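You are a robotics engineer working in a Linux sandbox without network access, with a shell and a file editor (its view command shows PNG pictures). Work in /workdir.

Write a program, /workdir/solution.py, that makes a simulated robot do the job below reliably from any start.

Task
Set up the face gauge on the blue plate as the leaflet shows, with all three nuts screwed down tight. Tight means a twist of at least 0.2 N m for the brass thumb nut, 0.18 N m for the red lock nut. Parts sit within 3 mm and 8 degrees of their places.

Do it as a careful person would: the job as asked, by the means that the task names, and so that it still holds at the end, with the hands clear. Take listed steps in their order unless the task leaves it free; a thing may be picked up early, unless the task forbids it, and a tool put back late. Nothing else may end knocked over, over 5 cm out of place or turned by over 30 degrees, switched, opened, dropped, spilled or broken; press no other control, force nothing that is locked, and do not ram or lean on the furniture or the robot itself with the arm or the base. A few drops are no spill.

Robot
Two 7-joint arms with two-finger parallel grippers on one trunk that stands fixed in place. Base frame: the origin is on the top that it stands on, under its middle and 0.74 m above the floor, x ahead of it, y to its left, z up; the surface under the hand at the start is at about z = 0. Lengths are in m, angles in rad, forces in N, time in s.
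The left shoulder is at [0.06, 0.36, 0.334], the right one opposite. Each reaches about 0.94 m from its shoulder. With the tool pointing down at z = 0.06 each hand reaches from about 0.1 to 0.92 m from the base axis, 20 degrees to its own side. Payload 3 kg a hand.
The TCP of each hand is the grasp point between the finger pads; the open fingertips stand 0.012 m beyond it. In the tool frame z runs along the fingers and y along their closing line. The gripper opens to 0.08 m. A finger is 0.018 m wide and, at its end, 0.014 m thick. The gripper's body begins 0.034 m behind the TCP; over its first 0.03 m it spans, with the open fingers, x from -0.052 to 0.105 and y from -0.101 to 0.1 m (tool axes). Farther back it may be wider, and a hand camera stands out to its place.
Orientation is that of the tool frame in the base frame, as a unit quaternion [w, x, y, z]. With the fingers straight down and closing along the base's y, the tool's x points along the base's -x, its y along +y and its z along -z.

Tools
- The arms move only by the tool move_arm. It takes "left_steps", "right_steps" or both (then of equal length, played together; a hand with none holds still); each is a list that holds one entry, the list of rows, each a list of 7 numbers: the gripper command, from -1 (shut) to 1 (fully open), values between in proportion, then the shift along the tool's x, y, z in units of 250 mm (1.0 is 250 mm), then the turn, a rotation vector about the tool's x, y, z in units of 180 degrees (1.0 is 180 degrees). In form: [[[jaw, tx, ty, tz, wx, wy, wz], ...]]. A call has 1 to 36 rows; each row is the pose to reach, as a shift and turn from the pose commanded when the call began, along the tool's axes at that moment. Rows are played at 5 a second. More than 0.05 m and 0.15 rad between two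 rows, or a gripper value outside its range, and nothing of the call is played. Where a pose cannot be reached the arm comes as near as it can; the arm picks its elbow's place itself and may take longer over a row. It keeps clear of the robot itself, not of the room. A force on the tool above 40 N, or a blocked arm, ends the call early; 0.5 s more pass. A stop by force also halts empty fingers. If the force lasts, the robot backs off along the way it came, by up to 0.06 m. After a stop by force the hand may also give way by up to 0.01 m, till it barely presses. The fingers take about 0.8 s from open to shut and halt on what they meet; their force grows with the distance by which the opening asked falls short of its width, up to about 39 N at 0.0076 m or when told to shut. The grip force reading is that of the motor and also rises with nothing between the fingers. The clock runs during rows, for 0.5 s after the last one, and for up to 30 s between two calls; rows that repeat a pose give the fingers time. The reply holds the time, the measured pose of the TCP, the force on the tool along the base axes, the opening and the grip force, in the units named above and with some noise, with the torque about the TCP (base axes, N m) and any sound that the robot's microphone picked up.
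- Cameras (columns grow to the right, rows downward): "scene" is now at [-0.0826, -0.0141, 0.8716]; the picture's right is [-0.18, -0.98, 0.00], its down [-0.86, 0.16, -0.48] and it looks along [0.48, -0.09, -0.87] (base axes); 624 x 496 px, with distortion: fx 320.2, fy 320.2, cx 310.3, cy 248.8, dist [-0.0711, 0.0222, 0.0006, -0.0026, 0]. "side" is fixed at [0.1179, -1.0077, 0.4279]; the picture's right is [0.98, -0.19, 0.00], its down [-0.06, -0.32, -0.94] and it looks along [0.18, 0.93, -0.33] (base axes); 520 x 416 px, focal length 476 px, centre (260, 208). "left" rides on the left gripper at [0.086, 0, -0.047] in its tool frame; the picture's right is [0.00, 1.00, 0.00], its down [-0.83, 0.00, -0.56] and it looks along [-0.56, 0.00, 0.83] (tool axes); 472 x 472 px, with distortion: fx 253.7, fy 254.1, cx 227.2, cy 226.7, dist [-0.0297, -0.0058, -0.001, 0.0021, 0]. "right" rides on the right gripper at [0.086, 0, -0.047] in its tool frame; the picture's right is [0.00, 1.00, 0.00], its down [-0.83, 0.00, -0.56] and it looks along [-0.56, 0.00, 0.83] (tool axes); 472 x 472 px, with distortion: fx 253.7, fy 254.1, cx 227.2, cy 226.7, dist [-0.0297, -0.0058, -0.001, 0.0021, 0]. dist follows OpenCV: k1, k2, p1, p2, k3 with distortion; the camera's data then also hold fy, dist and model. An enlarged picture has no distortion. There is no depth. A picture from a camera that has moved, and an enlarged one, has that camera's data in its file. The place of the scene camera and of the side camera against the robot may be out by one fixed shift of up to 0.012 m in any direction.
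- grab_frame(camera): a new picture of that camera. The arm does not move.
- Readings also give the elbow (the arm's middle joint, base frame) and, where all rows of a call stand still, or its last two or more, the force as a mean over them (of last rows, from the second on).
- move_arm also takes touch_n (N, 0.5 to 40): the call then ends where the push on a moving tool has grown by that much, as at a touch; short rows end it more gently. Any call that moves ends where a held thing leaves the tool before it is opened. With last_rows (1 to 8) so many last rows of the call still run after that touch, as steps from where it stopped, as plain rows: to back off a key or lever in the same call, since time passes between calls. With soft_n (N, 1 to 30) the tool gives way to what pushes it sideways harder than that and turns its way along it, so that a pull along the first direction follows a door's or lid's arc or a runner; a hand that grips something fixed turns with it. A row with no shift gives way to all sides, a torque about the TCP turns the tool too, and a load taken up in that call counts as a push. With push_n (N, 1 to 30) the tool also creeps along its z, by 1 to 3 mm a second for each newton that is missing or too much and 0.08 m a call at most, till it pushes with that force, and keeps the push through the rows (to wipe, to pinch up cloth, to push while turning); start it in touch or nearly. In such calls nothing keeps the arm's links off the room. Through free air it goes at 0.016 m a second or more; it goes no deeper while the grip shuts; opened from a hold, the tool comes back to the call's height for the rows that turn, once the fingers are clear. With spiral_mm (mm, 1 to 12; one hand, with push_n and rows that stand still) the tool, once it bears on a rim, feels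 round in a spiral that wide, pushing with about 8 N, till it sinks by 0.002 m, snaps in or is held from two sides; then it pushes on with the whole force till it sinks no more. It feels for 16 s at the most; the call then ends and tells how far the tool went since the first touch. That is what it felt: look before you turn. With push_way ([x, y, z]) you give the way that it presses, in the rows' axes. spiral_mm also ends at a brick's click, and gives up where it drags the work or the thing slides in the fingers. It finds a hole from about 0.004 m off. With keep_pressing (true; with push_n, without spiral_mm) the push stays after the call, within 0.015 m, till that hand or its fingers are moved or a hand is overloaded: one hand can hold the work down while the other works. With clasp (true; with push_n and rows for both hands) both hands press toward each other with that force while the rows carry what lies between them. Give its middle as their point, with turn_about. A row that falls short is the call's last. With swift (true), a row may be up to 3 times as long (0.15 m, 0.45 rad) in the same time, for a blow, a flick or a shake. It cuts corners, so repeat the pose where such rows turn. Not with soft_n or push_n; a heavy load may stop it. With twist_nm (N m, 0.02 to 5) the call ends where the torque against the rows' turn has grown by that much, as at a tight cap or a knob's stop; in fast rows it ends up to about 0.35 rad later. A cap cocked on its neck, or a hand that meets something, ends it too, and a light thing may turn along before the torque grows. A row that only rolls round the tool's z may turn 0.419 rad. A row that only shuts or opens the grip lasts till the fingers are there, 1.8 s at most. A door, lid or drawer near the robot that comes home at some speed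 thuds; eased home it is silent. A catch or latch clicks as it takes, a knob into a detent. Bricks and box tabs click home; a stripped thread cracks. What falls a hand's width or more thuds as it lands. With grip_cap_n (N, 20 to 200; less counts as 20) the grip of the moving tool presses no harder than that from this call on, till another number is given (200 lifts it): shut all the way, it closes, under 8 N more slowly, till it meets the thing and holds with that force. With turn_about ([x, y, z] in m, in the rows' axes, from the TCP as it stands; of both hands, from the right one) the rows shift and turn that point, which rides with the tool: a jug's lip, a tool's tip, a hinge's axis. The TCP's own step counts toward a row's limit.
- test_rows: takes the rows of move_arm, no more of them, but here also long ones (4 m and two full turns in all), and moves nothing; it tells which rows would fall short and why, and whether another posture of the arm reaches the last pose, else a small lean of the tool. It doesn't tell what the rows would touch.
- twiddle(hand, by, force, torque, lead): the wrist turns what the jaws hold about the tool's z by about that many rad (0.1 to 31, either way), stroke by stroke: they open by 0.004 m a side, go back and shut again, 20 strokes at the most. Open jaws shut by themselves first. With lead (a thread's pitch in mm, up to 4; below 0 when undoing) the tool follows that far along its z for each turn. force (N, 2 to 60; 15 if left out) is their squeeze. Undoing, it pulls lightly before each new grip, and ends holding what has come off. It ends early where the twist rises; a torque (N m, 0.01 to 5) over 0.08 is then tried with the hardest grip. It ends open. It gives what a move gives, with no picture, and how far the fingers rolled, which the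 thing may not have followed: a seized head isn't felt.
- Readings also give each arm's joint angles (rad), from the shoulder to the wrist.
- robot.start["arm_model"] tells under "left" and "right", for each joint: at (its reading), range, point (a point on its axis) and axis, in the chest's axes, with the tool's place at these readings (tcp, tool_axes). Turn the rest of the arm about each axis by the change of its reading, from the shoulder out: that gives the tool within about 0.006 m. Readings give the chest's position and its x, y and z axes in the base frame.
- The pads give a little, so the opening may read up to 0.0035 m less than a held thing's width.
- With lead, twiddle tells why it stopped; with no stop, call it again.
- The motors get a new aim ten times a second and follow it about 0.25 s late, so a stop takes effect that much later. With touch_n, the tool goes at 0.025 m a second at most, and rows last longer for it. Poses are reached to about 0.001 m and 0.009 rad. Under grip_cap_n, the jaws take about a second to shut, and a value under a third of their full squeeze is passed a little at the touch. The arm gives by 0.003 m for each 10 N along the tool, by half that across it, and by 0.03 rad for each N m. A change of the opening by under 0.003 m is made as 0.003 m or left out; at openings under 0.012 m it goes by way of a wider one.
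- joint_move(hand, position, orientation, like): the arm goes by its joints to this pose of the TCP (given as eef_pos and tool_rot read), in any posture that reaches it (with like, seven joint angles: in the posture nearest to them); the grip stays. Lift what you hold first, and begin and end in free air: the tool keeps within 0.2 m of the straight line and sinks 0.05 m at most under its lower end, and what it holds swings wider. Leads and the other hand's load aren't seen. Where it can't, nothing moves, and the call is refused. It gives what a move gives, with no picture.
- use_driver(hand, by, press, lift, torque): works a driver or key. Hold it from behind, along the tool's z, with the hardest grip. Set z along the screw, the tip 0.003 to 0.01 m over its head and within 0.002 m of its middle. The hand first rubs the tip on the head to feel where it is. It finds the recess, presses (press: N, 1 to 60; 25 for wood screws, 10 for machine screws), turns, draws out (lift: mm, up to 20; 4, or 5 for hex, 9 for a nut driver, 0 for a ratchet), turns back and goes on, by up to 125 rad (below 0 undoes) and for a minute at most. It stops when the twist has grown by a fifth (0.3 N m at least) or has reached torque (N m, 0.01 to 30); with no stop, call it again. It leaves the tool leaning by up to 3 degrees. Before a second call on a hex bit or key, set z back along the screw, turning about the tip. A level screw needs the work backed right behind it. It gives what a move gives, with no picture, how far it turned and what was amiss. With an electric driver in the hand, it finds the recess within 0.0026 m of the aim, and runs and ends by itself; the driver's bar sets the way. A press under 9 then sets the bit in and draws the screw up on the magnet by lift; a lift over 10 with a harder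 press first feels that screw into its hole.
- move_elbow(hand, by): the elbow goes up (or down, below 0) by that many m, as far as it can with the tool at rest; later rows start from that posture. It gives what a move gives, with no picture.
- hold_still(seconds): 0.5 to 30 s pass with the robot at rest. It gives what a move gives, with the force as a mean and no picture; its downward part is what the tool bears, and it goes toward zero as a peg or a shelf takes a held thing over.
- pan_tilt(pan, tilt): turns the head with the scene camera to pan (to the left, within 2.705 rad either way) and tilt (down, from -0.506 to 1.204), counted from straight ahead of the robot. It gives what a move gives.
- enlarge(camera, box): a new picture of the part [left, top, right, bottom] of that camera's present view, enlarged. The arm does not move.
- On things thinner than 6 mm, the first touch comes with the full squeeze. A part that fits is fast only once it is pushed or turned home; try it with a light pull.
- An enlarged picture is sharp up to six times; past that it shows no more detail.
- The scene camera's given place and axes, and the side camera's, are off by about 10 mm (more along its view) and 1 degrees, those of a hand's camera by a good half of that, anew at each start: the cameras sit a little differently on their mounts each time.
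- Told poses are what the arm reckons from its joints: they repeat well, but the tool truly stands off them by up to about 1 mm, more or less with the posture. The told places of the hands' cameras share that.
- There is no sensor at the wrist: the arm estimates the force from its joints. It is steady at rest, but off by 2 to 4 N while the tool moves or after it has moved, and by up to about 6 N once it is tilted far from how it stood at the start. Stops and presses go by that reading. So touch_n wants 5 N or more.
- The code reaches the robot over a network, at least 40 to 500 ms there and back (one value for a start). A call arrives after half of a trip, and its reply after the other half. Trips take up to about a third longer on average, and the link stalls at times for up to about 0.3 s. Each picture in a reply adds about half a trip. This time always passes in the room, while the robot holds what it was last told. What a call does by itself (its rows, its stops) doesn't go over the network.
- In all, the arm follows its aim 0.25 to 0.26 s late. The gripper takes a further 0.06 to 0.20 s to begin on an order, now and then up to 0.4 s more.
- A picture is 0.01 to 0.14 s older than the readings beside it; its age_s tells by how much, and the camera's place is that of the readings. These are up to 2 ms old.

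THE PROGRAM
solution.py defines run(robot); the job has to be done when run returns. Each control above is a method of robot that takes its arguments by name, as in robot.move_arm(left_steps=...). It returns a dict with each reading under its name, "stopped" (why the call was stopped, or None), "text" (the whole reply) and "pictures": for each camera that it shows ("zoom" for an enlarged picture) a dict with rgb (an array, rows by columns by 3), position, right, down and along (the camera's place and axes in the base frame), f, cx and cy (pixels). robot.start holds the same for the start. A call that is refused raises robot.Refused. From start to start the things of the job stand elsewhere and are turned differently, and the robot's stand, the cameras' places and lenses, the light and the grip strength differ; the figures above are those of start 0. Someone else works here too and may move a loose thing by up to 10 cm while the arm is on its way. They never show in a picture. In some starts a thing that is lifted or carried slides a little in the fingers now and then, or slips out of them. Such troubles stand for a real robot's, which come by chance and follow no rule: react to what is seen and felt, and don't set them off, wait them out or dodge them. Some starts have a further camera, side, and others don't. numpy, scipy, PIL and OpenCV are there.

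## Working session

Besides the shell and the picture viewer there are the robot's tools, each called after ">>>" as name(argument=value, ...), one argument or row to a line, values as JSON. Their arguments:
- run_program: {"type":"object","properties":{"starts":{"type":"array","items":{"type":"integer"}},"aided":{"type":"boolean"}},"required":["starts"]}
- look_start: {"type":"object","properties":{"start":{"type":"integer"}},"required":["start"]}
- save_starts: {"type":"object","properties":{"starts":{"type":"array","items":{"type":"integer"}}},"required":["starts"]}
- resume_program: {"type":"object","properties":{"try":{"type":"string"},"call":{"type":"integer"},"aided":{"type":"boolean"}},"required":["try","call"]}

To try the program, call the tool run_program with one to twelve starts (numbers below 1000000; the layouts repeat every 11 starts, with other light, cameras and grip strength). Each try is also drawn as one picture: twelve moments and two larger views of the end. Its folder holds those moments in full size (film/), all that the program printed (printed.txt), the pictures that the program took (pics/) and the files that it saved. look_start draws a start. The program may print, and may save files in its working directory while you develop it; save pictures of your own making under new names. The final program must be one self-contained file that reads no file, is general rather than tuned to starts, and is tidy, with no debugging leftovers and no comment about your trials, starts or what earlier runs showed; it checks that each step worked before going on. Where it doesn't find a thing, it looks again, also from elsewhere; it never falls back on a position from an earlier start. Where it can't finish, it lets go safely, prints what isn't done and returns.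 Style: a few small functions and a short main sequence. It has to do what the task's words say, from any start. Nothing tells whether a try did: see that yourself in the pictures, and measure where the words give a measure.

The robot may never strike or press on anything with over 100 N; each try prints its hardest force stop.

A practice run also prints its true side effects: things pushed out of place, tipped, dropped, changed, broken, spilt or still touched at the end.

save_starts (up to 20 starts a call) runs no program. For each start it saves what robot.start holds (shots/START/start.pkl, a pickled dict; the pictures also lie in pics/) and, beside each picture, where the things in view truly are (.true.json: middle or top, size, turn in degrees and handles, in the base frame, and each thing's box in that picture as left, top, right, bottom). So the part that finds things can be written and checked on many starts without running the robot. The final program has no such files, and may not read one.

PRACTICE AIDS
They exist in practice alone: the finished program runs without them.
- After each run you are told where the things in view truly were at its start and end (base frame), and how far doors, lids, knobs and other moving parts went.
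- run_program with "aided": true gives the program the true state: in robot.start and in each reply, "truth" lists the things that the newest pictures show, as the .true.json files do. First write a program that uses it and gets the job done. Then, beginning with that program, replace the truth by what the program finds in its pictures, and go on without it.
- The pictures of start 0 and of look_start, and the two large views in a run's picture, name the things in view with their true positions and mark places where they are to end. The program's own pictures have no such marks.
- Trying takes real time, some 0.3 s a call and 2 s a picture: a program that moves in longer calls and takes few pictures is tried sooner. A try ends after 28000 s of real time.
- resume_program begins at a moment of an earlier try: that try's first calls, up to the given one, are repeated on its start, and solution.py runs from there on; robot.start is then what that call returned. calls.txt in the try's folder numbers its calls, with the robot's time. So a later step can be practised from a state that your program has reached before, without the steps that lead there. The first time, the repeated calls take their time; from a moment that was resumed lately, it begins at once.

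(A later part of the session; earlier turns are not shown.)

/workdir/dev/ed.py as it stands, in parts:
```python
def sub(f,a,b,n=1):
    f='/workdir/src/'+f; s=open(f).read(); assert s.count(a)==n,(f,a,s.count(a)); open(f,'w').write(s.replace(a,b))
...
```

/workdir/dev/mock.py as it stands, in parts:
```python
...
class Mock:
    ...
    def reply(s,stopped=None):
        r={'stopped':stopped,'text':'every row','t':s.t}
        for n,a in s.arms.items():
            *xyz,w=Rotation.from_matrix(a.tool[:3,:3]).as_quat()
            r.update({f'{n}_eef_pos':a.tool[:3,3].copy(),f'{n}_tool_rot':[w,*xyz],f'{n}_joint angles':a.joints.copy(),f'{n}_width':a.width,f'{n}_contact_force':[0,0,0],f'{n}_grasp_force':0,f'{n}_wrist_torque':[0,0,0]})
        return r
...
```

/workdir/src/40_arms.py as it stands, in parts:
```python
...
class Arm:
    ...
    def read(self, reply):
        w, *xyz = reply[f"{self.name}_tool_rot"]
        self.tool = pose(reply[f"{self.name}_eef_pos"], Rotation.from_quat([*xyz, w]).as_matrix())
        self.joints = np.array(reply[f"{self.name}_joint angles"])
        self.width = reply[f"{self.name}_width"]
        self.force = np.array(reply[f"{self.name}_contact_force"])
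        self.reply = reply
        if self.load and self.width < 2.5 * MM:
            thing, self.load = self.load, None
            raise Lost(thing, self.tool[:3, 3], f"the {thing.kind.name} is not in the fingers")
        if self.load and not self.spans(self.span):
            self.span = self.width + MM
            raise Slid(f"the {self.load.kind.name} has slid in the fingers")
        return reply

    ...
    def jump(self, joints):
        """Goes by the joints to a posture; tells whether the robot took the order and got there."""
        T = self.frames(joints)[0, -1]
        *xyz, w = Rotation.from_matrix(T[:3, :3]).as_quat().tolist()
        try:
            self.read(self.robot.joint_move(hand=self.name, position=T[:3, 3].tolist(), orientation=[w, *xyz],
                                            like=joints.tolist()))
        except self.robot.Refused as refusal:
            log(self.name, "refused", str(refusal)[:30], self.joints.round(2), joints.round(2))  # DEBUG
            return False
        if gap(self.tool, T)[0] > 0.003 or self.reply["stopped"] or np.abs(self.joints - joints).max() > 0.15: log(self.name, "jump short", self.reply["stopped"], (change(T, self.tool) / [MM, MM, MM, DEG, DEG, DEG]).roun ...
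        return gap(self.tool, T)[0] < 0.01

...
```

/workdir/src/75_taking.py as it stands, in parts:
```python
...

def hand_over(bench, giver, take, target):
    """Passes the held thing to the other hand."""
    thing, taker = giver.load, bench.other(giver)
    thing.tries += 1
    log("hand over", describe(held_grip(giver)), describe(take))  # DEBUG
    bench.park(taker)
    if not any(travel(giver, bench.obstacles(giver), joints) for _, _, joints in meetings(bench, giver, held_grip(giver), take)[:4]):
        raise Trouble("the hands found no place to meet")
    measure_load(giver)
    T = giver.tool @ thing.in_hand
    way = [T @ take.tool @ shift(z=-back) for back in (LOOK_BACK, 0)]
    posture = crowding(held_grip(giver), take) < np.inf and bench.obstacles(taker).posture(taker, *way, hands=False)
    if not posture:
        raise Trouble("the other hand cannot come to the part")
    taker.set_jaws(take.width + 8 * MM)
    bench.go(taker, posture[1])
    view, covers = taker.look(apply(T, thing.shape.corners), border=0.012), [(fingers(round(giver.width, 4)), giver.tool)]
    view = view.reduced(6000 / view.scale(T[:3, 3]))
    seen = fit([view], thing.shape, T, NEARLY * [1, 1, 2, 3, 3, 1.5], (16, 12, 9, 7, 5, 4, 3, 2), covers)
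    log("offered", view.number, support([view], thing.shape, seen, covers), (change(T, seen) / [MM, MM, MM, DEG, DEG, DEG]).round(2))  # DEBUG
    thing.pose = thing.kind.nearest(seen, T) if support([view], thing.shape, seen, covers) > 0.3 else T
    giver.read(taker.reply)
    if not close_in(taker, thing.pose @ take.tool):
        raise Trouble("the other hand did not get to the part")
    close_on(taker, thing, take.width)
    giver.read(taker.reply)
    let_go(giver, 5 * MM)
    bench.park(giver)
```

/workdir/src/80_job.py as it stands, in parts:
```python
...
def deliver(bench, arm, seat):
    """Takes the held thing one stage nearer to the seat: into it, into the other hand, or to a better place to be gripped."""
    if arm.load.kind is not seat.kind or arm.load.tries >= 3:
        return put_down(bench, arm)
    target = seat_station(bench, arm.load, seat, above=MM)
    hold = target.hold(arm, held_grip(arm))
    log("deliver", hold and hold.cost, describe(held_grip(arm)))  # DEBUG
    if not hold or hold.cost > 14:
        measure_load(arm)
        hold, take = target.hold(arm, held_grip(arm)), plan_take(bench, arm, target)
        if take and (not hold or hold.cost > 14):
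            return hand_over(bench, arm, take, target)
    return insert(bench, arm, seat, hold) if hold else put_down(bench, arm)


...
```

```bash
cd /workdir && cat src/35_finding.py
```

```text
# ---------------------------------------------------------------- finding things

BENCH = np.array([(-0.09, -0.45, 0), (0.2, -0.58, 0), (0.66, -0.58, 0), (0.66, 0.58, 0), (0.2, 0.58, 0), (-0.09, 0.45, 0)])
RESTING = np.array([0.02, 0.02, 0.0001, 0.001, 0.001, 0.3])
LEANING = np.array([0.02, 0.02, 0.003, 0.2, 0.2, 0.3])
BINS, BORDER = 8, 100


def ramp(value, zero, one):
    return np.clip((value - zero) / (one - zero), 0, 1)


def paints(rgb):
    """For each paint, how far each pixel has it; colours are judged against the table's."""
    red, green, blue = np.moveaxis(np.log(cv2.GaussianBlur(rgb.astype(np.float32), (0, 0), 1.0) + 8), -1, 0)
    warmth, light = red - blue, (red + green + blue) / 3
    table = (warmth > 0.08) & (warmth < 0.7) & (light > 3.7)
    if table.mean() < 0.02:
        table[:] = True
    warmth, light = warmth - np.median(warmth[table]), light - np.median(light[table])
    table = (table & (np.abs(warmth) < 0.1)).astype(np.float32)
    light = light - cv2.blur(light * table, (121, 121)) / (cv2.blur(table, (121, 121)) + 0.1)
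    cool = ramp(warmth, -0.07, -0.16)
    plain = cool * ramp(warmth, -0.8, -0.6)
    return {"blue": ramp(warmth, -0.7, -0.9), "red": ramp(red - green, 0.6, 0.9), "cool": cool,
            "brass": ramp(warmth, 0.3, 0.5) * ramp(red - green, 0.7, 0.5),
            "silver": np.maximum(plain * ramp(light, -0.55, -0.25), ramp(light, 0.08, 0.22) * ramp(warmth, 0.2, 0.05)),
            "grey": plain * ramp(light, -0.2, -0.4), "black": ramp(light, -0.6, -1.1) * ramp(warmth, 0.05, -0.1) * ramp(warmth, -1, -0.7)}


def on_bench(point):
    return cv2.pointPolygonTest(BENCH[:, :2].astype(np.float32), point[:2].tolist(), False) >= 0


def fill(mask, pixels, value):
    cv2.fillConvexPoly(mask, cv2.convexHull(np.clip(pixels, -1e4, 1e4).round().astype(np.int32)), value)


class Finder:
    """Searches one picture for things by their paint and outline, leaving out what is already accounted for."""

    def __init__(self, view, known=(), balls=()):
        scale = view.scale(view.on_level(view.size / 2, 0.02))
        self.sharp, self.view = view.reduced(4500 / scale), view.reduced(1400 / scale)
        view = self.view
        self.paints, self.known, self.close = paints(view.rgb), [], scale > 3000
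        # In a coarse picture, the usual way of lying is given the benefit of the doubt.
        self.doubt = 0.01 if self.close else 0.05
        self.open = np.zeros(view.rgb.shape[:2], np.uint8)
        ahead = (BENCH - view.pose[:3, 3]) @ view.pose[:3, 2] > 0.02
        fill(self.open, view.project(BENCH) if ahead.all() else box_corners([np.array([(0, 0), view.size])])[0], 1)
        self.open[:3] = self.open[-3:] = self.open[:, :3] = self.open[:, -3:] = 0
        for centre, radius in balls:
            if (centre - view.pose[:3, 3]) @ view.pose[:3, 2] > radius:
                cv2.circle(self.open, view.project(centre).round().astype(int), int(1.2 * radius * view.scale(centre)), 0, -1)
        self.padded = np.zeros((BINS, *np.add(self.open.shape, 2 * BORDER)), np.float32)
        self.strength = self.padded[:, BORDER:-BORDER, BORDER:-BORDER]
        gx, gy = view.slopes
        for i, a in enumerate(np.arange(BINS) * math.pi / BINS):
            c, s = math.cos(a), math.sin(a)
            across, aside = (np.sqrt(np.square(slope).sum(-1)) for slope in (gx * c + gy * s, gy * c - gx * s))
            self.strength[i] = cv2.dilate(saturate(np.maximum(across - aside, 0)), np.ones((3, 3))) * self.open
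        self.paints["mirror"] = np.square(self.strength.max(0))
        for shape, T in known:
            self.account_for(shape, T)

    def account_for(self, shape, T):
        """Takes a thing out of the search, but for its plain faces, before which other things may show."""
        taken = np.zeros_like(self.open)
        for i, corners in enumerate(apply(T, solid) for solid in shape.solids):
            if ((corners - self.view.pose[:3, 3]) @ self.view.pose[:3, 2]).min() > 0.01 and (i or shape is not PLATE):
                fill(taken, self.view.project(corners), 1)
                if shape is RACK:
                    fill(taken, self.view.project(corners[corners[:, 2] > 0.01]), 0)
        self.open &= 1 - cv2.dilate(taken, np.ones((25, 25) if shape is FOOT else (5, 5)))
        taken *= shape not in (RACK, STAND)
        for pixel in self.view.edges(shape, T, self.known)[1].round().astype(int):
            cv2.circle(taken, pixel, 3, 1, -1)
        self.strength[:, taken > 0] *= 0.2
        self.known.append((shape, T))

    def spots(self, kind):
        """The pixels at which a kind's paint stands out, the clearest first."""
        size = 1300 * {"dial": 0.007, "rack": 0.045, "ring": 0.014}.get(kind.name, 0.3 * kind.shape.radius)
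        paint = self.paints[kind.paint] * self.open
        thickness = cv2.GaussianBlur(paint, (0, 0), size) - cv2.blur(paint, (int(7 * size),) * 2)
        while thickness.max() > 0.05:
            spot = np.array(cv2.minMaxLoc(thickness)[3])
            cv2.circle(thickness, spot, int(2.5 * size), 0, -1)
            yield spot

    def samples(self, shape, T, covers=()):
        """Indices into the edge strengths for some points of a model's outline: direction, row and column."""
        _, pixels, normals = self.view.edges(shape, T, covers)
        stride = len(pixels) // 120 + 1
        bins = np.round(np.arctan2(normals[::stride, 1], normals[::stride, 0]) * BINS / math.pi).astype(int) % BINS
        return bins, *pixels[::stride, ::-1].round().astype(int).T

    def slide(self, shape, T, spot, margin):
        """Score and pose of the best match as a model slides to all the places where it covers a pixel, give or take a margin."""
        middle = apply(T, shape.middle)
        T = shift(*self.view.on_level(spot, middle[2]) - middle) @ T
        bins, v, u = self.samples(shape, T)
        if len(bins) < 8:
            return 0.0, T
        grow, step = round(margin * self.view.scale(T[:3, 3])), 1 + int(shape.radius > 0.02)
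        low, high = (np.clip(spot - edge([u, v], 1) + way * grow, -BORDER, BORDER) for edge, way in ((np.max, -1), (np.min, 1)))
        windows = sliding_window_view(self.padded, np.maximum(high - low, 0)[::-1] + 1, (1, 2))[..., ::step, ::step]
        scores = windows[bins, v + BORDER + low[1], u + BORDER + low[0]].sum(0) / (len(bins) + 12)
        _, score, _, offset = cv2.minMaxLoc(scores)
        return score, shift(*np.subtract(*self.view.on_level([spot + low + step * np.array(offset), spot], middle[2]))) @ T

    def levels(self, spot):
        """The heights that a thing seen at this pixel may rest on."""
        point = self.view.on_level(spot, PLATE_TOP)
        raised = any(shape in (PLATE, RACK) and shape.blocks(apply(inverse(T), [point - MM * Z]), Z)[0] for shape, T in self.known)
        return (0.0, PLATE_TOP) if raised else (0.0,)

    def candidates(self, kind, spot, margin=2 * MM):
        """Scored poses of a thing of this kind that shows at that pixel, give or take a margin."""
        rough = [(score, (level, rank), T) for level, (rank, up) in itertools.product(self.levels(spot), enumerate(kind.ups))
                 for score, T in (self.slide(kind.shape, kind.lying(up, yaw, level), spot, margin) for yaw in kind.yaws(up))]
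        rough.sort(key=lambda entry: -entry[0])
        firsts = {side: i for i, (_, side, _) in reversed(list(enumerate(rough)))}
        return [option for i in {*firsts.values(), 1, 2} if i < len(rough) and rough[i][0] > max(0.3, 0.7 * rough[0][0])
                for option in self.polished(kind, rough[i][2], self.doubt * sum(np.sign(rough[i][1]))) if self.has_room(kind, option[1])]

    def polished(self, kind, T, doubt):
        """Scored poses close to T: at rest on its level, and leaning if there is something to lean on."""
        options = [(self.fitted(kind.shape, T, RESTING), doubt)]
        if clearance(kind.shape, options[0][0], self.known) < 5 * MM:
            options.append((self.fitted(kind.shape, options[0][0], LEANING), 0.04 + doubt))
        return [(self.score(kind, T) - doubt, T) for T, doubt in options]

    def has_room(self, kind, T):
        return clearance(kind.shape, T, self.known) > -4 * MM

    def fitted(self, shape, T, slack):
        T = fit([self.view], shape, T, slack, (5, 4, 3, 3, 2, 2), self.known)
        if not self.close:
            return fit([self.sharp], shape, T, slack, (4, 3, 2, 2), self.known) if self.sharp.f > self.view.f else T
        fits = [fit([self.sharp], shape, pose(step) @ T, slack, (6, 4, 3, 2, 2), self.known) for step in (0 * Z, *circle(2, 0, sides=4))]
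        return max(fits, key=lambda T: support([self.sharp], shape, T, self.known, 1.5))

    def score(self, kind, T):
        """How well a thing at T agrees with edges not yet accounted for, with the very edges, and with the paint."""
        fresh = self.strength[self.samples(kind.shape, T, self.known)]
        marks = fresh.sum() / (len(fresh) + 12), support([self.sharp], kind.shape, T, self.known, 1.5), -self.spill(kind, T)
        return np.dot(marks, (0.3, 0.7, 0.1) if self.close else (0.5, 0.5, 0.3))

    def spill(self, kind, T):
        """The share of a thing's paint, in and round its outline, that lies outside of it."""
        outlines = [self.view.project(apply(T, corners)) for corners in kind.shape.solids]
        low = np.clip(np.vstack(outlines).min(0).astype(int) - 10, 0, self.view.size - 1)
        high = np.clip(np.vstack(outlines).max(0).astype(int) + 10, low + 1, self.view.size)
        window = np.s_[low[1]:high[1], low[0]:high[0]]
        paint, mask = self.paints[kind.paint][window], np.zeros(self.open[window].shape, np.uint8)
        for outline in outlines:
            fill(mask, outline - low, 1)
        inner, outer = (cv2.dilate(mask, np.ones((size, size))) for size in (3, 15))
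        return 1 - (paint * inner).sum() / ((paint * (inner | outer & self.open[window])).sum() + 1)

    def best(self, kind, T):
        """Score and pose of the best match close to T."""
        return max(self.polished(kind, T, 0), key=lambda option: option[0])

    def options(self, kind, count):
        """Scored poses of things of a kind, from spot after spot till so many good ones have turned up."""
        options, good = [], []
        for spot in itertools.islice(self.spots(kind), 4 if kind.paint == "grey" else 16 + 4 * count):
            for score, T in self.candidates(kind, spot):
                middle = apply(T, kind.shape.middle)
                options += [(score, kind, T)] * on_bench(middle)
                if score > 0.65 and all(np.linalg.norm(middle - other) > kind.shape.radius for other in good):
                    good.append(middle)
            if len(good) >= count:
                break
        return options

    def find(self, wanted, least):
        """Things as (kind, pose), up to the wanted number of each kind; where kinds compete for a spot, the best match has it."""
        options = [option for kind, count in wanted.items() for option in self.options(kind, count) if option[0] > least]
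        found = []
        for score, kind, T in sorted(options, key=lambda option: -option[0]):
            if sum(kind is other for other, _ in found) < wanted[kind] and self.has_room(kind, T) and self.score(kind, T) > least:
                found.append((kind, T))
                self.account_for(kind.shape, T)
                log("found", kind.name, score, apply(T, kind.shape.middle), "up", T[2, :3].round(2))  # DEBUG
        return found


def find_plate(view):
    """The plate's pose from its blue top and its holes, or None."""
    count, labels, stats, _ = cv2.connectedComponentsWithStats((paints(view.rgb)["blue"] > 0.5).astype(np.uint8))
    if count < 2:
        return None
    points = view.on_level(np.argwhere(labels == 1 + stats[1:, cv2.CC_STAT_AREA].argmax())[::7, ::-1], PLATE_TOP)
    middle, _, yaw = cv2.minAreaRect(points[:, :2].astype(np.float32))
    guesses = [shift(*middle, PLATE_TOP) @ turn((yaw + 90 * i) * DEG * Z) @ shift(x=-PLATE.middle[0]) for i in range(4)]
    score, T = max((sight_plate(view, guess) for guess in guesses), key=lambda entry: entry[0])
    log("plate", score, T[:3, 3])  # DEBUG
    return T if score > 0.4 else None


def find_leaflet(view):
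    """The leaflet's pose: where its pale face best stands out from the table."""
    pale = cv2.blur(paints(view.rgb)["cool"], (9, 9))
    edge = np.linspace(-0.2, 0.2, 21)
    inner = np.array([(0.005, y, 0.01) for y in edge] + [(0.5 * z, y, z) for y in (-0.2, 0.2) for z in (0.02, 0.04, 0.06, 0.08)])
    outer = np.array([(-0.012, y, 0) for y in edge] + [(0.5 * z, y, z) for y in (-0.225, 0.225) for z in (0.02, 0.04, 0.06, 0.08)])
    places = np.array(list(itertools.product(np.arange(0.35, 0.66, 0.006), np.arange(-0.4, 0.4, 0.01), [0])))
    best = []
    for yaw in np.arange(-30, 31, 1.5) * DEG:
        pixels = view.project(places[:, None] + apply(turn(yaw * Z), np.vstack([inner, outer]))).astype(np.float32)
        seen = cv2.remap(pale, pixels[..., 0], pixels[..., 1], cv2.INTER_NEAREST)
        scores = seen[:, :len(inner)].mean(1) - seen[:, len(inner):].mean(1)
        best.append((scores.max(), shift(*places[scores.argmax()]) @ turn(yaw * Z)))
    score, T = max(best, key=lambda entry: entry[0])
    log("leaflet", score, T[:3, 3], heading(T) / DEG)  # DEBUG
    return fit([view], LEAFLET, T, RESTING) if score > 0.3 else None
```

```bash
cd /workdir && export OMP_NUM_THREADS=1 && python - <<'EOF'
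exec(open('/workdir/dev/ed.py').read())
sub('40_arms.py','''        self.force = np.array(reply[f"{self.name}_contact_force"])
''','''        self.force = np.array(reply[f"{self.name}_contact_force"])  # DEBUG
''',1)
sub('40_arms.py','''        except self.robot.Refused as refusal:
            log(self.name, "refused", str(refusal)[:30], self.joints.round(2), joints.round(2))  # DEBUG
''','''        except self.robot.Refused:
            log(self.name, "refused", str(__import__("sys").exception())[:30], self.joints.round(2), joints.round(2))  # DEBUG
''',1)
sub('35_finding.py','for score, kind, T in sorted(options, key=lambda option: -option[0]):','for _, kind, T in sorted(options, key=lambda option: -option[0]):',1)
sub('35_finding.py','log("found", kind.name, score, apply','log("found", kind.name, _, apply',1)
sub('75_taking.py','def hand_over(bench, giver, take, target):','def hand_over(bench, giver, take):',1)
sub('80_job.py','hand_over(bench, arm, take, target)','hand_over(bench, arm, take)',1)
EOF
grep -n "hand_over" dev/mock.py dev/exp*.py | head; python build.py final; python dev/lint.py; ls runs/028_start221 | head -20; ls shots | head -40; cat dev/show.py
```

```text
dev/mock.py:137:    real_over=hand_over
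dev/mock.py:138:    def hand_over(*a): events.append('hand-over '+a[1].load.kind.name); real_over(*a)
dev/mock.py:147:    clear_away(bench); print=out; hand_over=real_over
2167 lines
unused top []
attrs never read set()
longest [(27, 'pick'), (26, 'hand_over'), (24, '__init__'), (23, 'get_bearings'), (23, 'bench_picture'), (22, 'solve_joints'), (22, 'install'), (21, 'shortest_chain')]
widest [147, 146, 144, 143, 142, 141, 140, 139]
['    red, green, blue = np.moveaxis(np.log(cv2.GaussianBlur(rgb.astype(np.float32), (0, 0), 1.0) + 8), -1, 0)']
calls.txt
film
film.png
log.txt
pics
printed.txt
solution.py
state_133.pkl
state_163.pkl
state_199.pkl
state_230.pkl
state_264.pkl
state_294.pkl
state_34.pkl
state_65.pkl
state_97.pkl
view_001.pkl
view_002.pkl
view_003.pkl
view_004.pkl
0
1
10
1000
11
12
2
22
3
33
4
5
54321
6
7
8
9
# python dev/show.py RUN START N [N...] -> /tmp/s.png
exec(open('/workdir/dev/tools.py').read()); load_src()
run,start=int(sys.argv[1]),int(sys.argv[2]); d=glob.glob(f'/workdir/runs/{run:03d}_start{start}')[0]
ims=[]
for n in sys.argv[3:]:
    v=load_view(f'{d}/view_{int(n):03d}.pkl'); im=v.rgb.copy()
    if len(sys.argv)>4 and im.shape[1]>700: im=cv2.resize(im,None,fx=472/im.shape[0],fy=472/im.shape[0],interpolation=cv2.INTER_AREA)
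    cv2.putText(im,n,(5,20),0,0.7,(255,255,0),2); ims.append(im)
sheet(ims,'/tmp/s.png',min(3,len(ims)))
```

>>> run_program(
  starts=[3003,3004,3005,3006,3007,3008,3009,3010,3011,3012,3013],
)

```text
start 3003: the program ran to its end; ended at 1734 s after 651 calls; force stops 0; side effects: none; picture: runs/029_start3003/film.png
truly, at the start (base frame, m): rest button middle [0.146, 0.073, 0.012], turned 83.0 degrees; rest button middle [0.204, -0.111, 0.012], turned -16.0 degrees; rest button middle [0.353, 0.063, 0.006], turned 91.0 degrees; centring pilot middle [0.308, 0.01, 0.019], turned 44.0 degrees; green-banded ring middle [0.447, -0.401, 0.008], turned -4.0 degrees; riser sleeve middle [0.29, -0.276, 0.014], turned -121.0 degrees; strap clamp middle [0.138, -0.066, 0.006], turned -81.0 degrees; riser sleeve middle [0.382, -0.468, 0.014], turned -30.0 degrees; strap clamp middle [0.474, -0.173, 0.006], turned -56.0 degrees; square column middle [0.307, 0.102, 0.056], turned -91.0 degrees; dial gauge middle [0.462, -0.019, 0.015], turned -128.0 degrees; brass thumb nut middle [0.321, -0.401, 0.008], turned 93.0 degrees; brass thumb nut middle [0.175, -0.157, 0.008], turned 173.0 degrees; red lock nut middle [0.416, -0.318, 0.008], turned -51.0 degrees; leaflet middle [0.628, -0.205, 0.133], turned -90.0 degrees; dial stand middle [0.425, 0.09, 0.025], turned -90.0 degrees
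truly, at the end (base frame, m): rest button middle [0.285, -0.093, 0.022], turned -130.0 degrees; rest button middle [0.315, -0.11, 0.022], turned 1.0 degrees; rest button middle [0.285, -0.127, 0.022], turned -136.0 degrees; centring pilot middle [0.295, -0.11, 0.032], turned -26.0 degrees; green-banded ring middle [0.295, -0.11, 0.042], turned 41.0 degrees; riser sleeve middle [0.295, -0.059, 0.036], turned -91.0 degrees; strap clamp middle [0.295, -0.06, 0.055], turned 90.0 degrees; riser sleeve middle [0.295, -0.16, 0.036], turned 42.0 degrees; strap clamp middle [0.295, -0.159, 0.055], turned -91.0 degrees; square column middle [0.372, -0.11, 0.056], turned -92.0 degrees; dial gauge middle [0.345, -0.109, 0.096], turned -92.0 degrees; brass thumb nut middle [0.295, -0.16, 0.068], turned -20.0 degrees; brass thumb nut middle [0.295, -0.06, 0.068], turned -148.0 degrees; red lock nut middle [0.372, -0.11, 0.101], turned -76.0 degrees
button: the fingers did not close on the button
ring: the ring has slid in the fingers
ring: the ring is not in the fingers
The face gauge is set up and its three nuts are tight.

start 3004: the program ran to its end; ended at 1403 s after 577 calls; force stops 0; side effects: none; picture: runs/029_start3004/film.png
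truly, at the start (base frame, m): rest button middle [0.135, 0.172, 0.012], turned 163.0 degrees; rest button middle [0.457, 0.045, 0.012], turned -16.0 degrees; rest button middle [0.412, 0.122, 0.012], turned -98.0 degrees; centring pilot middle [0.426, 0.324, 0.025], turned -140.0 degrees; green-banded ring middle [0.132, -0.081, 0.008], turned 12.0 degrees; riser sleeve middle [0.398, -0.341, 0.014], turned -44.0 degrees; strap clamp middle [0.116, 0.083, 0.006], turned 141.0 degrees; riser sleeve middle [0.212, -0.268, 0.014], turned 145.0 degrees; strap clamp middle [0.373, -0.239, 0.006], turned 159.0 degrees; square column middle [0.269, 0.181, 0.056], turned -88.0 degrees; dial gauge middle [0.449, -0.063, 0.015], turned 174.0 degrees; brass thumb nut middle [0.2, -0.056, 0.008], turned 37.0 degrees; brass thumb nut middle [0.366, -0.419, 0.008], turned 122.0 degrees; red lock nut middle [0.191, -0.199, 0.008], turned -117.0 degrees; leaflet middle [0.628, -0.076, 0.133], turned -91.0 degrees; dial stand middle [0.425, 0.19, 0.025], turned -90.0 degrees
truly, at the end (base frame, m): rest button middle [0.285, -0.027, 0.022], turned 162.0 degrees; rest button middle [0.315, -0.01, 0.022], turned -76.0 degrees; rest button middle [0.285, 0.007, 0.022], turned -175.0 degrees; centring pilot middle [0.295, -0.01, 0.032], turned -155.0 degrees; green-banded ring middle [0.295, -0.01, 0.042], turned 41.0 degrees; riser sleeve middle [0.295, -0.06, 0.036], turned -45.0 degrees; strap clamp middle [0.295, -0.059, 0.055], turned -90.0 degrees; riser sleeve middle [0.295, 0.04, 0.036], turned 174.0 degrees; strap clamp middle [0.296, 0.039, 0.055], turned 90.0 degrees; square column middle [0.372, -0.01, 0.056], turned -91.0 degrees; dial gauge middle [0.345, -0.01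, 0.096], turned -91.0 degrees; brass thumb nut middle [0.295, 0.04, 0.068], turned 30.0 degrees; brass thumb nut middle [0.295, -0.06, 0.068], turned 140.0 degrees; red lock nut middle [0.371, -0.01, 0.102], turned 56.0 degrees
button: the button is not in the fingers
The face gauge is set up and its three nuts are tight.

start 3005: the program ran to its end; ended at 1394 s after 558 calls; force stops 0; side effects: none; picture: runs/029_start3005/film.png
truly, at the start (base frame, m): rest button middle [0.441, 0.183, 0.012], turned 104.0 degrees; rest button middle [0.16, 0.258, 0.012], turned 139.0 degrees; centring pilot middle [0.393, 0.405, 0.025], turned 50.0 degrees; green-banded ring middle [0.275, -0.127, 0.008], turned -81.0 degrees; riser sleeve middle [0.14, 0.12, 0.014], turned -130.0 degrees; strap clamp middle [0.347, -0.255, 0.006], turned 36.0 degrees; riser sleeve middle [0.059, -0.189, 0.014], turned 32.0 degrees; strap clamp middle [0.457, 0.017, 0.006], turned 89.0 degrees; square column middle [0.331, 0.302, 0.056], turned -90.0 degrees; dial gauge middle [0.192, 0.296, 0.015], turned 90.0 degrees; brass thumb nut middle [0.211, 0.1, 0.008], turned 23.0 degrees; brass thumb nut middle [0.143, 0.062, 0.008], turned -138.0 degrees; red lock nut middle [0.178, -0.04, 0.008], turned -156.0 degrees; leaflet middle [0.616, 0.118, 0.133], turned -87.0 degrees; dial stand middle [0.425, 0.29, 0.025], turned -90.0 degrees; pin rack middle [0.306, 0.316, 0.011], turned -90.0 degrees
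truly, at the end (base frame, m): rest button middle [0.285, 0.107, 0.022], turned -76.0 degrees; rest button middle [0.285, 0.073, 0.022], turned -111.0 degrees; centring pilot middle [0.295, 0.09, 0.032], turned -11.0 degrees; green-banded ring middle [0.294, 0.091, 0.042], turned -50.0 degrees; riser sleeve middle [0.295, 0.14, 0.036], turned -172.0 degrees; strap clamp middle [0.295, 0.139, 0.055], turned 90.0 degrees; riser sleeve middle [0.295, 0.04, 0.036], turned 47.0 degrees; strap clamp middle [0.295, 0.042, 0.055], turned -90.0 degrees; square column middle [0.372, 0.09, 0.056], turned -90.0 degrees; dial gauge middle [0.345, 0.09, 0.096], turned -89.0 degrees; brass thumb nut middle [0.295, 0.14, 0.068], turned 64.0 degrees; brass thumb nut middle [0.295, 0.04, 0.068], turned 95.0 degrees; red lock nut middle [0.371, 0.09, 0.102], turned -149.0 degrees
The face gauge is set up and its three nuts are tight.

start 3006: the program ran to its end; ended at 1166 s after 393 calls; force stops 0; side effects: none; picture: runs/029_start3006/film.png
truly, at the start (base frame, m): rest button middle [0.128, 0.251, 0.012], turned -125.0 degrees; rest button middle [0.175, 0.032, 0.006], turned 90.0 degrees; rest button middle [0.398, -0.041, 0.012], turned -115.0 degrees; centring pilot middle [0.147, 0.086, 0.012], turned 90.0 degrees; green-banded ring middle [0.181, -0.348, 0.008], turned -165.0 degrees; riser sleeve middle [0.118, 0.119, 0.014], turned 168.0 degrees; strap clamp middle [0.231, -0.138, 0.006], turned 116.0 degrees; riser sleeve middle [0.14, -0.061, 0.014], turned 137.0 degrees; strap clamp middle [0.106, 0.021, 0.006], turned 146.0 degrees; square column middle [0.259, 0.277, 0.056], turned -84.0 degrees; dial gauge middle [0.344, 0.018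, 0.042], turned 131.0 degrees; brass thumb nut middle [0.343, -0.113, 0.008], turned -173.0 degrees; brass thumb nut middle [0.194, -0.221, 0.008], turned 96.0 degrees; red lock nut middle [0.068, -0.187, 0.008], turned -3.0 degrees; leaflet middle [0.556, -0.109, 0.133], turned -97.0 degrees; dial stand middle [0.375, 0.24, 0.025], turned -90.0 degrees
truly, at the end (base frame, m): rest button middle [0.235, 0.057, 0.022], turned 116.0 degrees; rest button middle [0.235, 0.023, 0.022], turned 131.0 degrees; rest button middle [0.265, 0.04, 0.022], turned -143.0 degrees; centring pilot middle [0.245, 0.04, 0.032], turned -141.0 degrees; green-banded ring middle [0.071, -0.027, 0.026], turned 157.0 degrees; riser sleeve middle [0.118, 0.119, 0.014], turned 168.0 degrees; strap clamp middle [0.231, -0.138, 0.006], turned 116.0 degrees; riser sleeve middle [0.34, -0.24, 0.014], turned 161.0 degrees; strap clamp middle [0.106, 0.021, 0.006], turned 146.0 degrees; square column middle [0.259, 0.277, 0.056], turned -84.0 degrees; dial gauge middle [0.373, -0.013, 0.028], turned 59.0 degrees; brass thumb nut middle [0.343, -0.113, 0.008], turned -173.0 degrees; brass thumb nut middle [0.194, -0.221, 0.008], turned 96.0 degrees; red lock nut middle [0.068, -0.187, 0.008], turned -3.0 degrees
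ring: the ring is not in the fingers
ring: there is no way to take the ring
ring: there is no way to take the ring
ring: there is no way to take the ring
ring: there is no way to take the ring
ring: there is no way to take the ring
ring: there is no way to take the ring
ring: there is no way to take the ring
ring: there is no way to take the ring
ring: there is no way to take the ring
ring: there is no way to take the ring
ring: there is no way to take the ring
ring: there is no way to take the ring
ring: there is no way to take the ring
ring: there is no way to take the ring
ring: there is no way to take the ring
ring: there is no way to take the ring
ring: there is no way to take the ring
ring: there is no way to take the ring
the ring could not be fitted
Not done: a ring is not fitted; a sleeve is not fitted; a sleeve is not fitted; a clamp is not fitted; a clamp is not fitted; a brass nut is not fitted; a brass nut is not fitted; a column is not fitted; a dial is not fitted; a red nut is not fitted

start 3007: the program ran to its end; ended at 1607 s after 615 calls; force stops 0; side effects: none; picture: runs/029_start3007/film.png
truly, at the start (base frame, m): rest button middle [0.2, 0.225, 0.012], turned -22.0 degrees; rest button middle [0.34, 0.109, 0.006], turned 180.0 degrees; rest button middle [0.224, -0.027, 0.012], turned 124.0 degrees; centring pilot middle [0.464, 0.08, 0.025], turned 108.0 degrees; green-banded ring middle [0.291, -0.201, 0.008], turned 55.0 degrees; riser sleeve middle [0.184, -0.266, 0.014], turned 94.0 degrees; strap clamp middle [0.383, -0.187, 0.006], turned -71.0 degrees; riser sleeve middle [0.266, -0.114, 0.014], turned 135.0 degrees; strap clamp middle [0.227, -0.319, 0.006], turned 92.0 degrees; square column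 middle [0.331, 0.202, 0.056], turned -92.0 degrees; dial gauge middle [0.469, -0.098, 0.015], turned 162.0 degrees; brass thumb nut middle [0.17, -0.024, 0.008], turned -26.0 degrees; brass thumb nut middle [0.073, -0.143, 0.008], turned 78.0 degrees; red lock nut middle [0.186, -0.087, 0.008], turned 54.0 degrees; leaflet middle [0.62, -0.124, 0.133], turned -89.0 degrees; dial stand middle [0.425, 0.19, 0.025], turned -90.0 degrees
truly, at the end (base frame, m): rest button middle [0.285, 0.007, 0.022], turned 97.0 degrees; rest button middle [0.285, -0.027, 0.022], turned 86.0 degrees; rest button middle [0.315, -0.01, 0.022], turned 166.0 degrees; centring pilot middle [0.295, -0.01, 0.032], turned 93.0 degrees; green-banded ring middle [0.295, -0.01, 0.042], turned 58.0 degrees; riser sleeve middle [0.295, -0.06, 0.036], turned 151.0 degrees; strap clamp middle [0.295, 0.039, 0.055], turned 89.0 degrees; riser sleeve middle [0.295, 0.04, 0.036], turned 150.0 degrees; strap clamp middle [0.296, -0.059, 0.055], turned -92.0 degrees; square column middle [0.372, -0.01, 0.056], turned -92.0 degrees; dial gauge middle [0.345, -0.009, 0.096], turned -92.0 degrees; brass thumb nut middle [0.295, 0.04, 0.068], turned -15.0 degrees; brass thumb nut middle [0.295, -0.06, 0.068], turned 117.0 degrees; red lock nut middle [0.372, -0.01, 0.101], turned 106.0 degrees
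ring: the ring has slid in the fingers
ring: the ring is not in the fingers
The face gauge is set up and its three nuts are tight.

start 3008: the program ran to its end; ended at 1405 s after 555 calls; force stops 0; side effects: none; picture: runs/029_start3008/film.png
truly, at the start (base frame, m): rest button middle [0.214, 0.1, 0.012], turned -4.0 degrees; rest button middle [0.346, 0.297, 0.012], turned 121.0 degrees; rest button middle [0.477, 0.212, 0.012], turned 95.0 degrees; centring pilot middle [0.089, 0.002, 0.025], turned 29.0 degrees; green-banded ring middle [0.434, -0.452, 0.008], turned 149.0 degrees; riser sleeve middle [0.425, -0.118, 0.014], turned -43.0 degrees; strap clamp middle [0.154, -0.019, 0.006], turned -12.0 degrees; riser sleeve middle [0.201, -0.167, 0.014], turned 101.0 degrees; strap clamp middle [0.298, -0.317, 0.006], turned -19.0 degrees; square column middle [0.319, 0.166, 0.056], turned -88.0 degrees; dial gauge middle [0.441, -0.036, 0.031], turned 84.0 degrees; brass thumb nut middle [0.352, -0.24, 0.008], turned -90.0 degrees; brass thumb nut middle [0.275, -0.407, 0.008], turned 63.0 degrees; red lock nut middle [0.085, -0.227, 0.008], turned 119.0 degrees; leaflet middle [0.609, -0.117, 0.133], turned -91.0 degrees; dial stand middle [0.425, 0.14, 0.025], turned -90.0 degrees
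truly, at the end (base frame, m): rest button middle [0.315, -0.06, 0.022], turned -91.0 degrees; rest button middle [0.285, -0.077, 0.022], turned 120.0 degrees; rest button middle [0.285, -0.043, 0.022], turned 21.0 degrees; centring pilot middle [0.295, -0.06, 0.032], turned -16.0 degrees; green-banded ring middle [0.295, -0.06, 0.042], turned -135.0 degrees; riser sleeve middle [0.295, -0.01, 0.036], turned -14.0 degrees; strap clamp middle [0.295, -0.011, 0.055], turned 89.0 degrees; riser sleeve middle [0.295, -0.11, 0.036], turned 115.0 degrees; strap clamp middle [0.295, -0.109, 0.055], turned -91.0 degrees; square column middle [0.372, -0.06, 0.056], turned -92.0 degrees; dial gauge middle [0.345, -0.059, 0.096], turned -92.0 degrees; brass thumb nut middle [0.295, -0.01, 0.068], turned 87.0 degrees; brass thumb nut middle [0.295, -0.11, 0.068], turned 58.0 degrees; red lock nut middle [0.372, -0.06, 0.101], turned 171.0 degrees
The face gauge is set up and its three nuts are tight.

start 3009: the program ran to its end; ended at 1539 s after 604 calls; force stops 0; side effects: none; picture: runs/029_start3009/film.png
truly, at the start (base frame, m): rest button middle [0.429, 0.164, 0.012], turned 51.0 degrees; rest button middle [0.534, 0.27, 0.012], turned -166.0 degrees; rest button middle [0.337, 0.193, 0.012], turned 161.0 degrees; centring pilot middle [0.399, 0.388, 0.025], turned 131.0 degrees; green-banded ring middle [0.142, 0.154, 0.008], turned -141.0 degrees; riser sleeve middle [0.236, -0.045, 0.014], turned -118.0 degrees; strap clamp middle [0.175, -0.257, 0.006], turned -43.0 degrees; riser sleeve middle [0.435, -0.237, 0.014], turned 150.0 degrees; strap clamp middle [0.356, -0.225, 0.006], turned 124.0 degrees; square column middle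 [0.277, 0.286, 0.056], turned -86.0 degrees; dial gauge middle [0.352, -0.021, 0.042], turned 44.0 degrees; brass thumb nut middle [0.167, 0.018, 0.008], turned 53.0 degrees; brass thumb nut middle [0.267, -0.094, 0.008], turned 164.0 degrees; red lock nut middle [0.088, -0.071, 0.008], turned -132.0 degrees; leaflet middle [0.595, -0.062, 0.133], turned -87.0 degrees; dial stand middle [0.425, 0.29, 0.025], turned -90.0 degrees
truly, at the end (base frame, m): rest button middle [0.285, 0.107, 0.022], turned -104.0 degrees; rest button middle [0.285, 0.073, 0.022], turned 88.0 degrees; rest button middle [0.314, 0.09, 0.022], turned -47.0 degrees; centring pilot middle [0.295, 0.09, 0.032], turned 55.0 degrees; green-banded ring middle [0.295, 0.09, 0.042], turned 170.0 degrees; riser sleeve middle [0.295, 0.14, 0.036], turned -104.0 degrees; strap clamp middle [0.294, 0.041, 0.055], turned -90.0 degrees; riser sleeve middle [0.295, 0.04, 0.036], turned -167.0 degrees; strap clamp middle [0.294, 0.14, 0.055], turned 90.0 degrees; square column middle [0.372, 0.09, 0.056], turned -91.0 degrees; dial gauge middle [0.345, 0.09, 0.096], turned -90.0 degrees; brass thumb nut middle [0.295, 0.14, 0.068], turned 32.0 degrees; brass thumb nut middle [0.295, 0.04, 0.068], turned -155.0 degrees; red lock nut middle [0.371, 0.09, 0.102], turned 44.0 degrees
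The face gauge is set up and its three nuts are tight.

start 3010: the program ran to its end; ended at 1489 s after 637 calls; force stops 0; side effects: none; picture: runs/029_start3010/film.png
truly, at the start (base frame, m): rest button middle [0.119, 0.032, 0.012], turned 35.0 degrees; rest button middle [0.377, 0.331, 0.012], turned -175.0 degrees; rest button middle [0.446, 0.054, 0.012], turned 112.0 degrees; centring pilot middle [0.079, 0.195, 0.025], turned 142.0 degrees; green-banded ring middle [-0.024, -0.18, 0.008], turned 2.0 degrees; riser sleeve middle [0.391, 0.037, 0.014], turned 166.0 degrees; strap clamp middle [0.251, -0.235, 0.006], turned -118.0 degrees; riser sleeve middle [0.302, -0.093, 0.014], turned 108.0 degrees; strap clamp middle [0.159, -0.164, 0.006], turned 119.0 degrees; square column middle [0.265, 0.255, 0.056], turned -90.0 degrees; dial gauge middle [0.345, 0.157, 0.015], turned 59.0 degrees; brass thumb nut middle [0.356, -0.119, 0.008], turned 31.0 degrees; brass thumb nut middle [0.309, -0.232, 0.008], turned -139.0 degrees; red lock nut middle [0.357, -0.172, 0.008], turned -57.0 degrees; leaflet middle [0.583, 0.01, 0.133], turned -90.0 degrees; dial stand middle [0.375, 0.24, 0.025], turned -90.0 degrees
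truly, at the end (base frame, m): rest button middle [0.264, 0.04, 0.022], turned -56.0 degrees; rest button middle [0.235, 0.023, 0.022], turned 65.0 degrees; rest button middle [0.235, 0.057, 0.022], turned -38.0 degrees; centring pilot middle [0.245, 0.04, 0.032], turned -19.0 degrees; green-banded ring middle [0.245, 0.04, 0.042], turned 74.0 degrees; riser sleeve middle [0.245, 0.09, 0.036], turned -179.0 degrees; strap clamp middle [0.245, -0.009, 0.055], turned -90.0 degrees; riser sleeve middle [0.245, -0.01, 0.036], turned 77.0 degrees; strap clamp middle [0.246, 0.088, 0.055], turned 90.0 degrees; square column middle [0.322, 0.04, 0.056], turned -90.0 degrees; dial gauge middle [0.295, 0.04, 0.096], turned -90.0 degrees; brass thumb nut middle [0.245, 0.09, 0.068], turned 57.0 degrees; brass thumb nut middle [0.245, -0.01, 0.068], turned -128.0 degrees; red lock nut middle [0.321, 0.04, 0.102], turned -64.0 degrees
pilot: the fingers did not close on the pilot
ring: the right arm found no way
sleeve: the sleeve is not in the fingers
clamp: the clamp is not in the fingers
The face gauge is set up and its three nuts are tight.

start 3011: the program ran to its end; ended at 1709 s after 614 calls; force stops 0; side effects: none; picture: runs/029_start3011/film.png
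truly, at the start (base frame, m): rest button middle [0.142, -0.058, 0.012], turned -39.0 degrees; rest button middle [0.164, 0.028, 0.012], turned -24.0 degrees; rest button middle [0.448, 0.073, 0.012], turned 107.0 degrees; centring pilot middle [0.407, 0.051, 0.025], turned 67.0 degrees; green-banded ring middle [0.457, -0.031, 0.008], turned -117.0 degrees; riser sleeve middle [0.181, -0.013, 0.014], turned -68.0 degrees; strap clamp middle [0.192, -0.13, 0.006], turned -27.0 degrees; riser sleeve middle [0.331, -0.207, 0.014], turned 22.0 degrees; strap clamp middle [0.245, -0.233, 0.006], turned -117.0 degrees; square column middle [0.315, 0.17, 0.056], turned -101.0 degrees; dial gauge middle [0.095, 0.05, 0.015], turned 77.0 degrees; brass thumb nut middle [0.356, -0.253, 0.008], turned -167.0 degrees; brass thumb nut middle [0.349, -0.337, 0.008], turned -149.0 degrees; red lock nut middle [0.419, -0.208, 0.008], turned -27.0 degrees; leaflet middle [0.625, -0.203, 0.133], turned -87.0 degrees; dial stand middle [0.425, 0.14, 0.025], turned -90.0 degrees
truly, at the end (base frame, m): rest button middle [0.315, -0.06, 0.022], turned -26.0 degrees; rest button middle [0.285, -0.043, 0.022], turned -84.0 degrees; rest button middle [0.285, -0.077, 0.022], turned -27.0 degrees; centring pilot middle [0.295, -0.06, 0.032], turned 52.0 degrees; green-banded ring middle [0.295, -0.06, 0.042], turned -132.0 degrees; riser sleeve middle [0.295, -0.01, 0.036], turned -72.0 degrees; strap clamp middle [0.295, -0.011, 0.055], turned 89.0 degrees; riser sleeve middle [0.295, -0.11, 0.036], turned 19.0 degrees; strap clamp middle [0.296, -0.109, 0.055], turned -91.0 degrees; square column middle [0.372, -0.06, 0.056], turned -92.0 degrees; dial gauge middle [0.345, -0.059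, 0.096], turned -91.0 degrees; brass thumb nut middle [0.295, -0.01, 0.068], turned 9.0 degrees; brass thumb nut middle [0.295, -0.11, 0.068], turned 161.0 degrees; red lock nut middle [0.372, -0.06, 0.101], turned -56.0 degrees
dial: the right arm found no way
dial: the other hand cannot come to the part
dial: the other hand cannot come to the part
The face gauge is set up and its three nuts are tight.

start 3012: the program ran to its end; ended at 1366 s after 543 calls; force stops 0; side effects: none; picture: runs/029_start3012/film.png
truly, at the start (base frame, m): rest button middle [0.193, 0.096, 0.012], turned 134.0 degrees; rest button middle [0.072, 0.202, 0.012], turned -175.0 degrees; rest button middle [0.373, 0.006, 0.012], turned -28.0 degrees; centring pilot middle [0.123, 0.196, 0.025], turned -16.0 degrees; green-banded ring middle [0.22, -0.36, 0.008], turned 138.0 degrees; riser sleeve middle [0.393, -0.129, 0.014], turned 150.0 degrees; strap clamp middle [0.261, -0.135, 0.006], turned 128.0 degrees; riser sleeve middle [0.323, -0.255, 0.014], turned -164.0 degrees; strap clamp middle [0.121, 0.091, 0.006], turned -140.0 degrees; square column middle [0.277, 0.242, 0.056], turned -85.0 degrees; dial gauge middle [0.324, 0.4, 0.015], turned -11.0 degrees; brass thumb nut middle [0.189, -0.246, 0.008], turned 174.0 degrees; brass thumb nut middle [0.054, -0.201, 0.008], turned 171.0 degrees; red lock nut middle [0.417, -0.178, 0.008], turned 16.0 degrees; leaflet middle [0.554, -0.098, 0.133], turned -89.0 degrees; dial stand middle [0.375, 0.24, 0.025], turned -90.0 degrees
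truly, at the end (base frame, m): rest button middle [0.265, 0.04, 0.022], turned 75.0 degrees; rest button middle [0.235, 0.023, 0.022], turned -14.0 degrees; rest button middle [0.235, 0.057, 0.022], turned 121.0 degrees; centring pilot middle [0.245, 0.04, 0.032], turned -31.0 degrees; green-banded ring middle [0.245, 0.04, 0.042], turned 47.0 degrees; riser sleeve middle [0.245, 0.091, 0.036], turned -179.0 degrees; strap clamp middle [0.245, -0.01, 0.055], turned -90.0 degrees; riser sleeve middle [0.245, -0.01, 0.036], turned -157.0 degrees; strap clamp middle [0.245, 0.09, 0.055], turned 89.0 degrees; square column middle [0.322, 0.04, 0.056], turned -92.0 degrees; dial gauge middle [0.295, 0.04, 0.096], turned -91.0 degrees; brass thumb nut middle [0.245, 0.09, 0.068], turned -103.0 degrees; brass thumb nut middle [0.245, -0.01, 0.068], turned -179.0 degrees; red lock nut middle [0.322, 0.04, 0.102], turned -43.0 degrees
The face gauge is set up and its three nuts are tight.

start 3013: the program ran to its end; ended at 1496 s after 553 calls; force stops 0; side effects: none; picture: runs/029_start3013/film.png
truly, at the start (base frame, m): rest button middle [0.506, 0.297, 0.012], turned -49.0 degrees; rest button middle [0.162, 0.204, 0.012], turned 112.0 degrees; rest button middle [0.484, -0.012, 0.012], turned -146.0 degrees; centring pilot middle [0.221, -0.048, 0.025], turned 146.0 degrees; green-banded ring middle [0.279, -0.166, 0.008], turned -37.0 degrees; riser sleeve middle [0.163, -0.038, 0.014], turned -172.0 degrees; strap clamp middle [0.192, 0.073, 0.006], turned 98.0 degrees; riser sleeve middle [0.369, -0.315, 0.014], turned -35.0 degrees; strap clamp middle [0.464, -0.1, 0.006], turned -26.0 degrees; square column middle [0.322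, 0.22, 0.056], turned -83.0 degrees; dial gauge middle [0.328, -0.175, 0.015], turned 8.0 degrees; brass thumb nut middle [0.377, -0.457, 0.008], turned 137.0 degrees; brass thumb nut middle [0.078, -0.215, 0.008], turned -57.0 degrees; red lock nut middle [0.413, -0.196, 0.008], turned 17.0 degrees; leaflet middle [0.62, -0.082, 0.133], turned -91.0 degrees; dial stand middle [0.425, 0.19, 0.025], turned -90.0 degrees
truly, at the end (base frame, m): rest button middle [0.285, -0.027, 0.022], turned -156.0 degrees; rest button middle [0.285, 0.007, 0.022], turned -105.0 degrees; rest button middle [0.315, -0.01, 0.022], turned -99.0 degrees; centring pilot middle [0.295, -0.01, 0.032], turned 161.0 degrees; green-banded ring middle [0.295, -0.01, 0.042], turned -30.0 degrees; riser sleeve middle [0.295, 0.04, 0.036], turned 165.0 degrees; strap clamp middle [0.295, 0.039, 0.055], turned 90.0 degrees; riser sleeve middle [0.296, -0.06, 0.036], turned -29.0 degrees; strap clamp middle [0.295, -0.059, 0.055], turned -91.0 degrees; square column middle [0.372, -0.01, 0.056], turned -90.0 degrees; dial gauge middle [0.345, -0.01, 0.096], turned -89.0 degrees; brass thumb nut middle [0.295, 0.04, 0.068], turned 178.0 degrees; brass thumb nut middle [0.295, -0.06, 0.068], turned -70.0 degrees; red lock nut middle [0.371, -0.01, 0.102], turned 27.0 degrees
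The face gauge is set up and its three nuts are tight.
```

```bash
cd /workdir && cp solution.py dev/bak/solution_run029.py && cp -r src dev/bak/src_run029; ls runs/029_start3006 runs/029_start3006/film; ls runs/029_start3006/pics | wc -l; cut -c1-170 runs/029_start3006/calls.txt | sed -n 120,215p
```

```text
runs/029_start3006:
calls.txt
film
film.png
pics
printed.txt
solution.py

runs/029_start3006/film:
00_0s.png
01_39s.png
02_99s.png
03_171s.png
04_243s.png
05_350s.png
06_575s.png
07_742s.png
08_872s.png
09_969s.png
10_1099s.png
11_1166s.png
348
120 246.2 s move_arm
121 247.4 s move_arm
122 250.0 s move_arm
123 251.3 s move_arm
124 252.6 s move_arm
125 254.1 s move_arm
126 255.4 s hold_still
127 255.6 s enlarge
128 262.2 s joint_move
129 263.9 s joint_move
130 265.6 s joint_move
131 266.9 s hold_still
132 267.1 s enlarge
133 268.4 s move_arm
134 271.7 s joint_move
135 273.8 s joint_move
136 275.1 s hold_still
137 275.3 s enlarge
138 275.6 s test_rows
139 278.6 s move_arm
140 279.7 s move_arm
141 280.9 s move_arm
142 282.0 s move_arm
143 283.1 s move_arm
144 285.7 s move_arm
145 287.0 s move_arm
146 288.3 s move_arm
147 289.6 s move_arm
148 291.0 s move_arm
149 294.8 s joint_move
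150 297.9 s joint_move
151 300.9 s move_arm
152 302.1 s hold_still
153 302.3 s enlarge
154 303.7 s hold_still
155 304.0 s enlarge
156 305.2 s move_arm
157 306.4 s move_arm
158 307.6 s move_arm
159 309.9 s move_arm
160 311.3 s move_arm
161 312.6 s move_arm
162 314.0 s move_arm
163 315.2 s hold_still
164 315.4 s enlarge
165 316.8 s hold_still
166 317.0 s enlarge
167 331.1 s joint_move
168 333.7 s joint_move
169 335.2 s move_arm
170 336.5 s hold_still
171 336.7 s enlarge
172 337.9 s test_rows
173 341.8 s move_arm
174 343.0 s move_arm
175 345.5 s move_arm
176 346.8 s move_arm
177 348.1 s move_arm
178 349.6 s move_arm
179 350.9 s hold_still
180 351.1 s enlarge
181 359.7 s joint_move
182 364.5 s joint_move
183 365.7 s hold_still
184 366.0 s enlarge
185 367.6 s move_arm
186 371.2 s joint_move
187 372.4 s hold_still
188 372.6 s enlarge
189 372.9 s test_rows
190 376.0 s move_arm
191 378.5 s move_arm
192 379.8 s move_arm
193 381.1 s move_arm
194 382.5 s move_arm
195 383.8 s move_arm
196 386.4 s joint_move
197 389.9 s joint_move
198 393.3 s joint_move
199 395.0 s joint_move
200 396.7 s joint_move
201 399.7 s move_arm
202 400.9 s hold_still
203 401.1 s enlarge
204 402.5 s hold_still
205 402.7 s enlarge
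206 404.0 s move_arm
207 406.5 s move_arm
208 407.8 s move_arm
209 409.1 s move_arm
210 410.5 s move_arm
211 411.7 s hold_still
212 411.9 s enlarge
213 413.3 s hold_still
214 413.5 s enlarge
215 433.3 s joint_move
```

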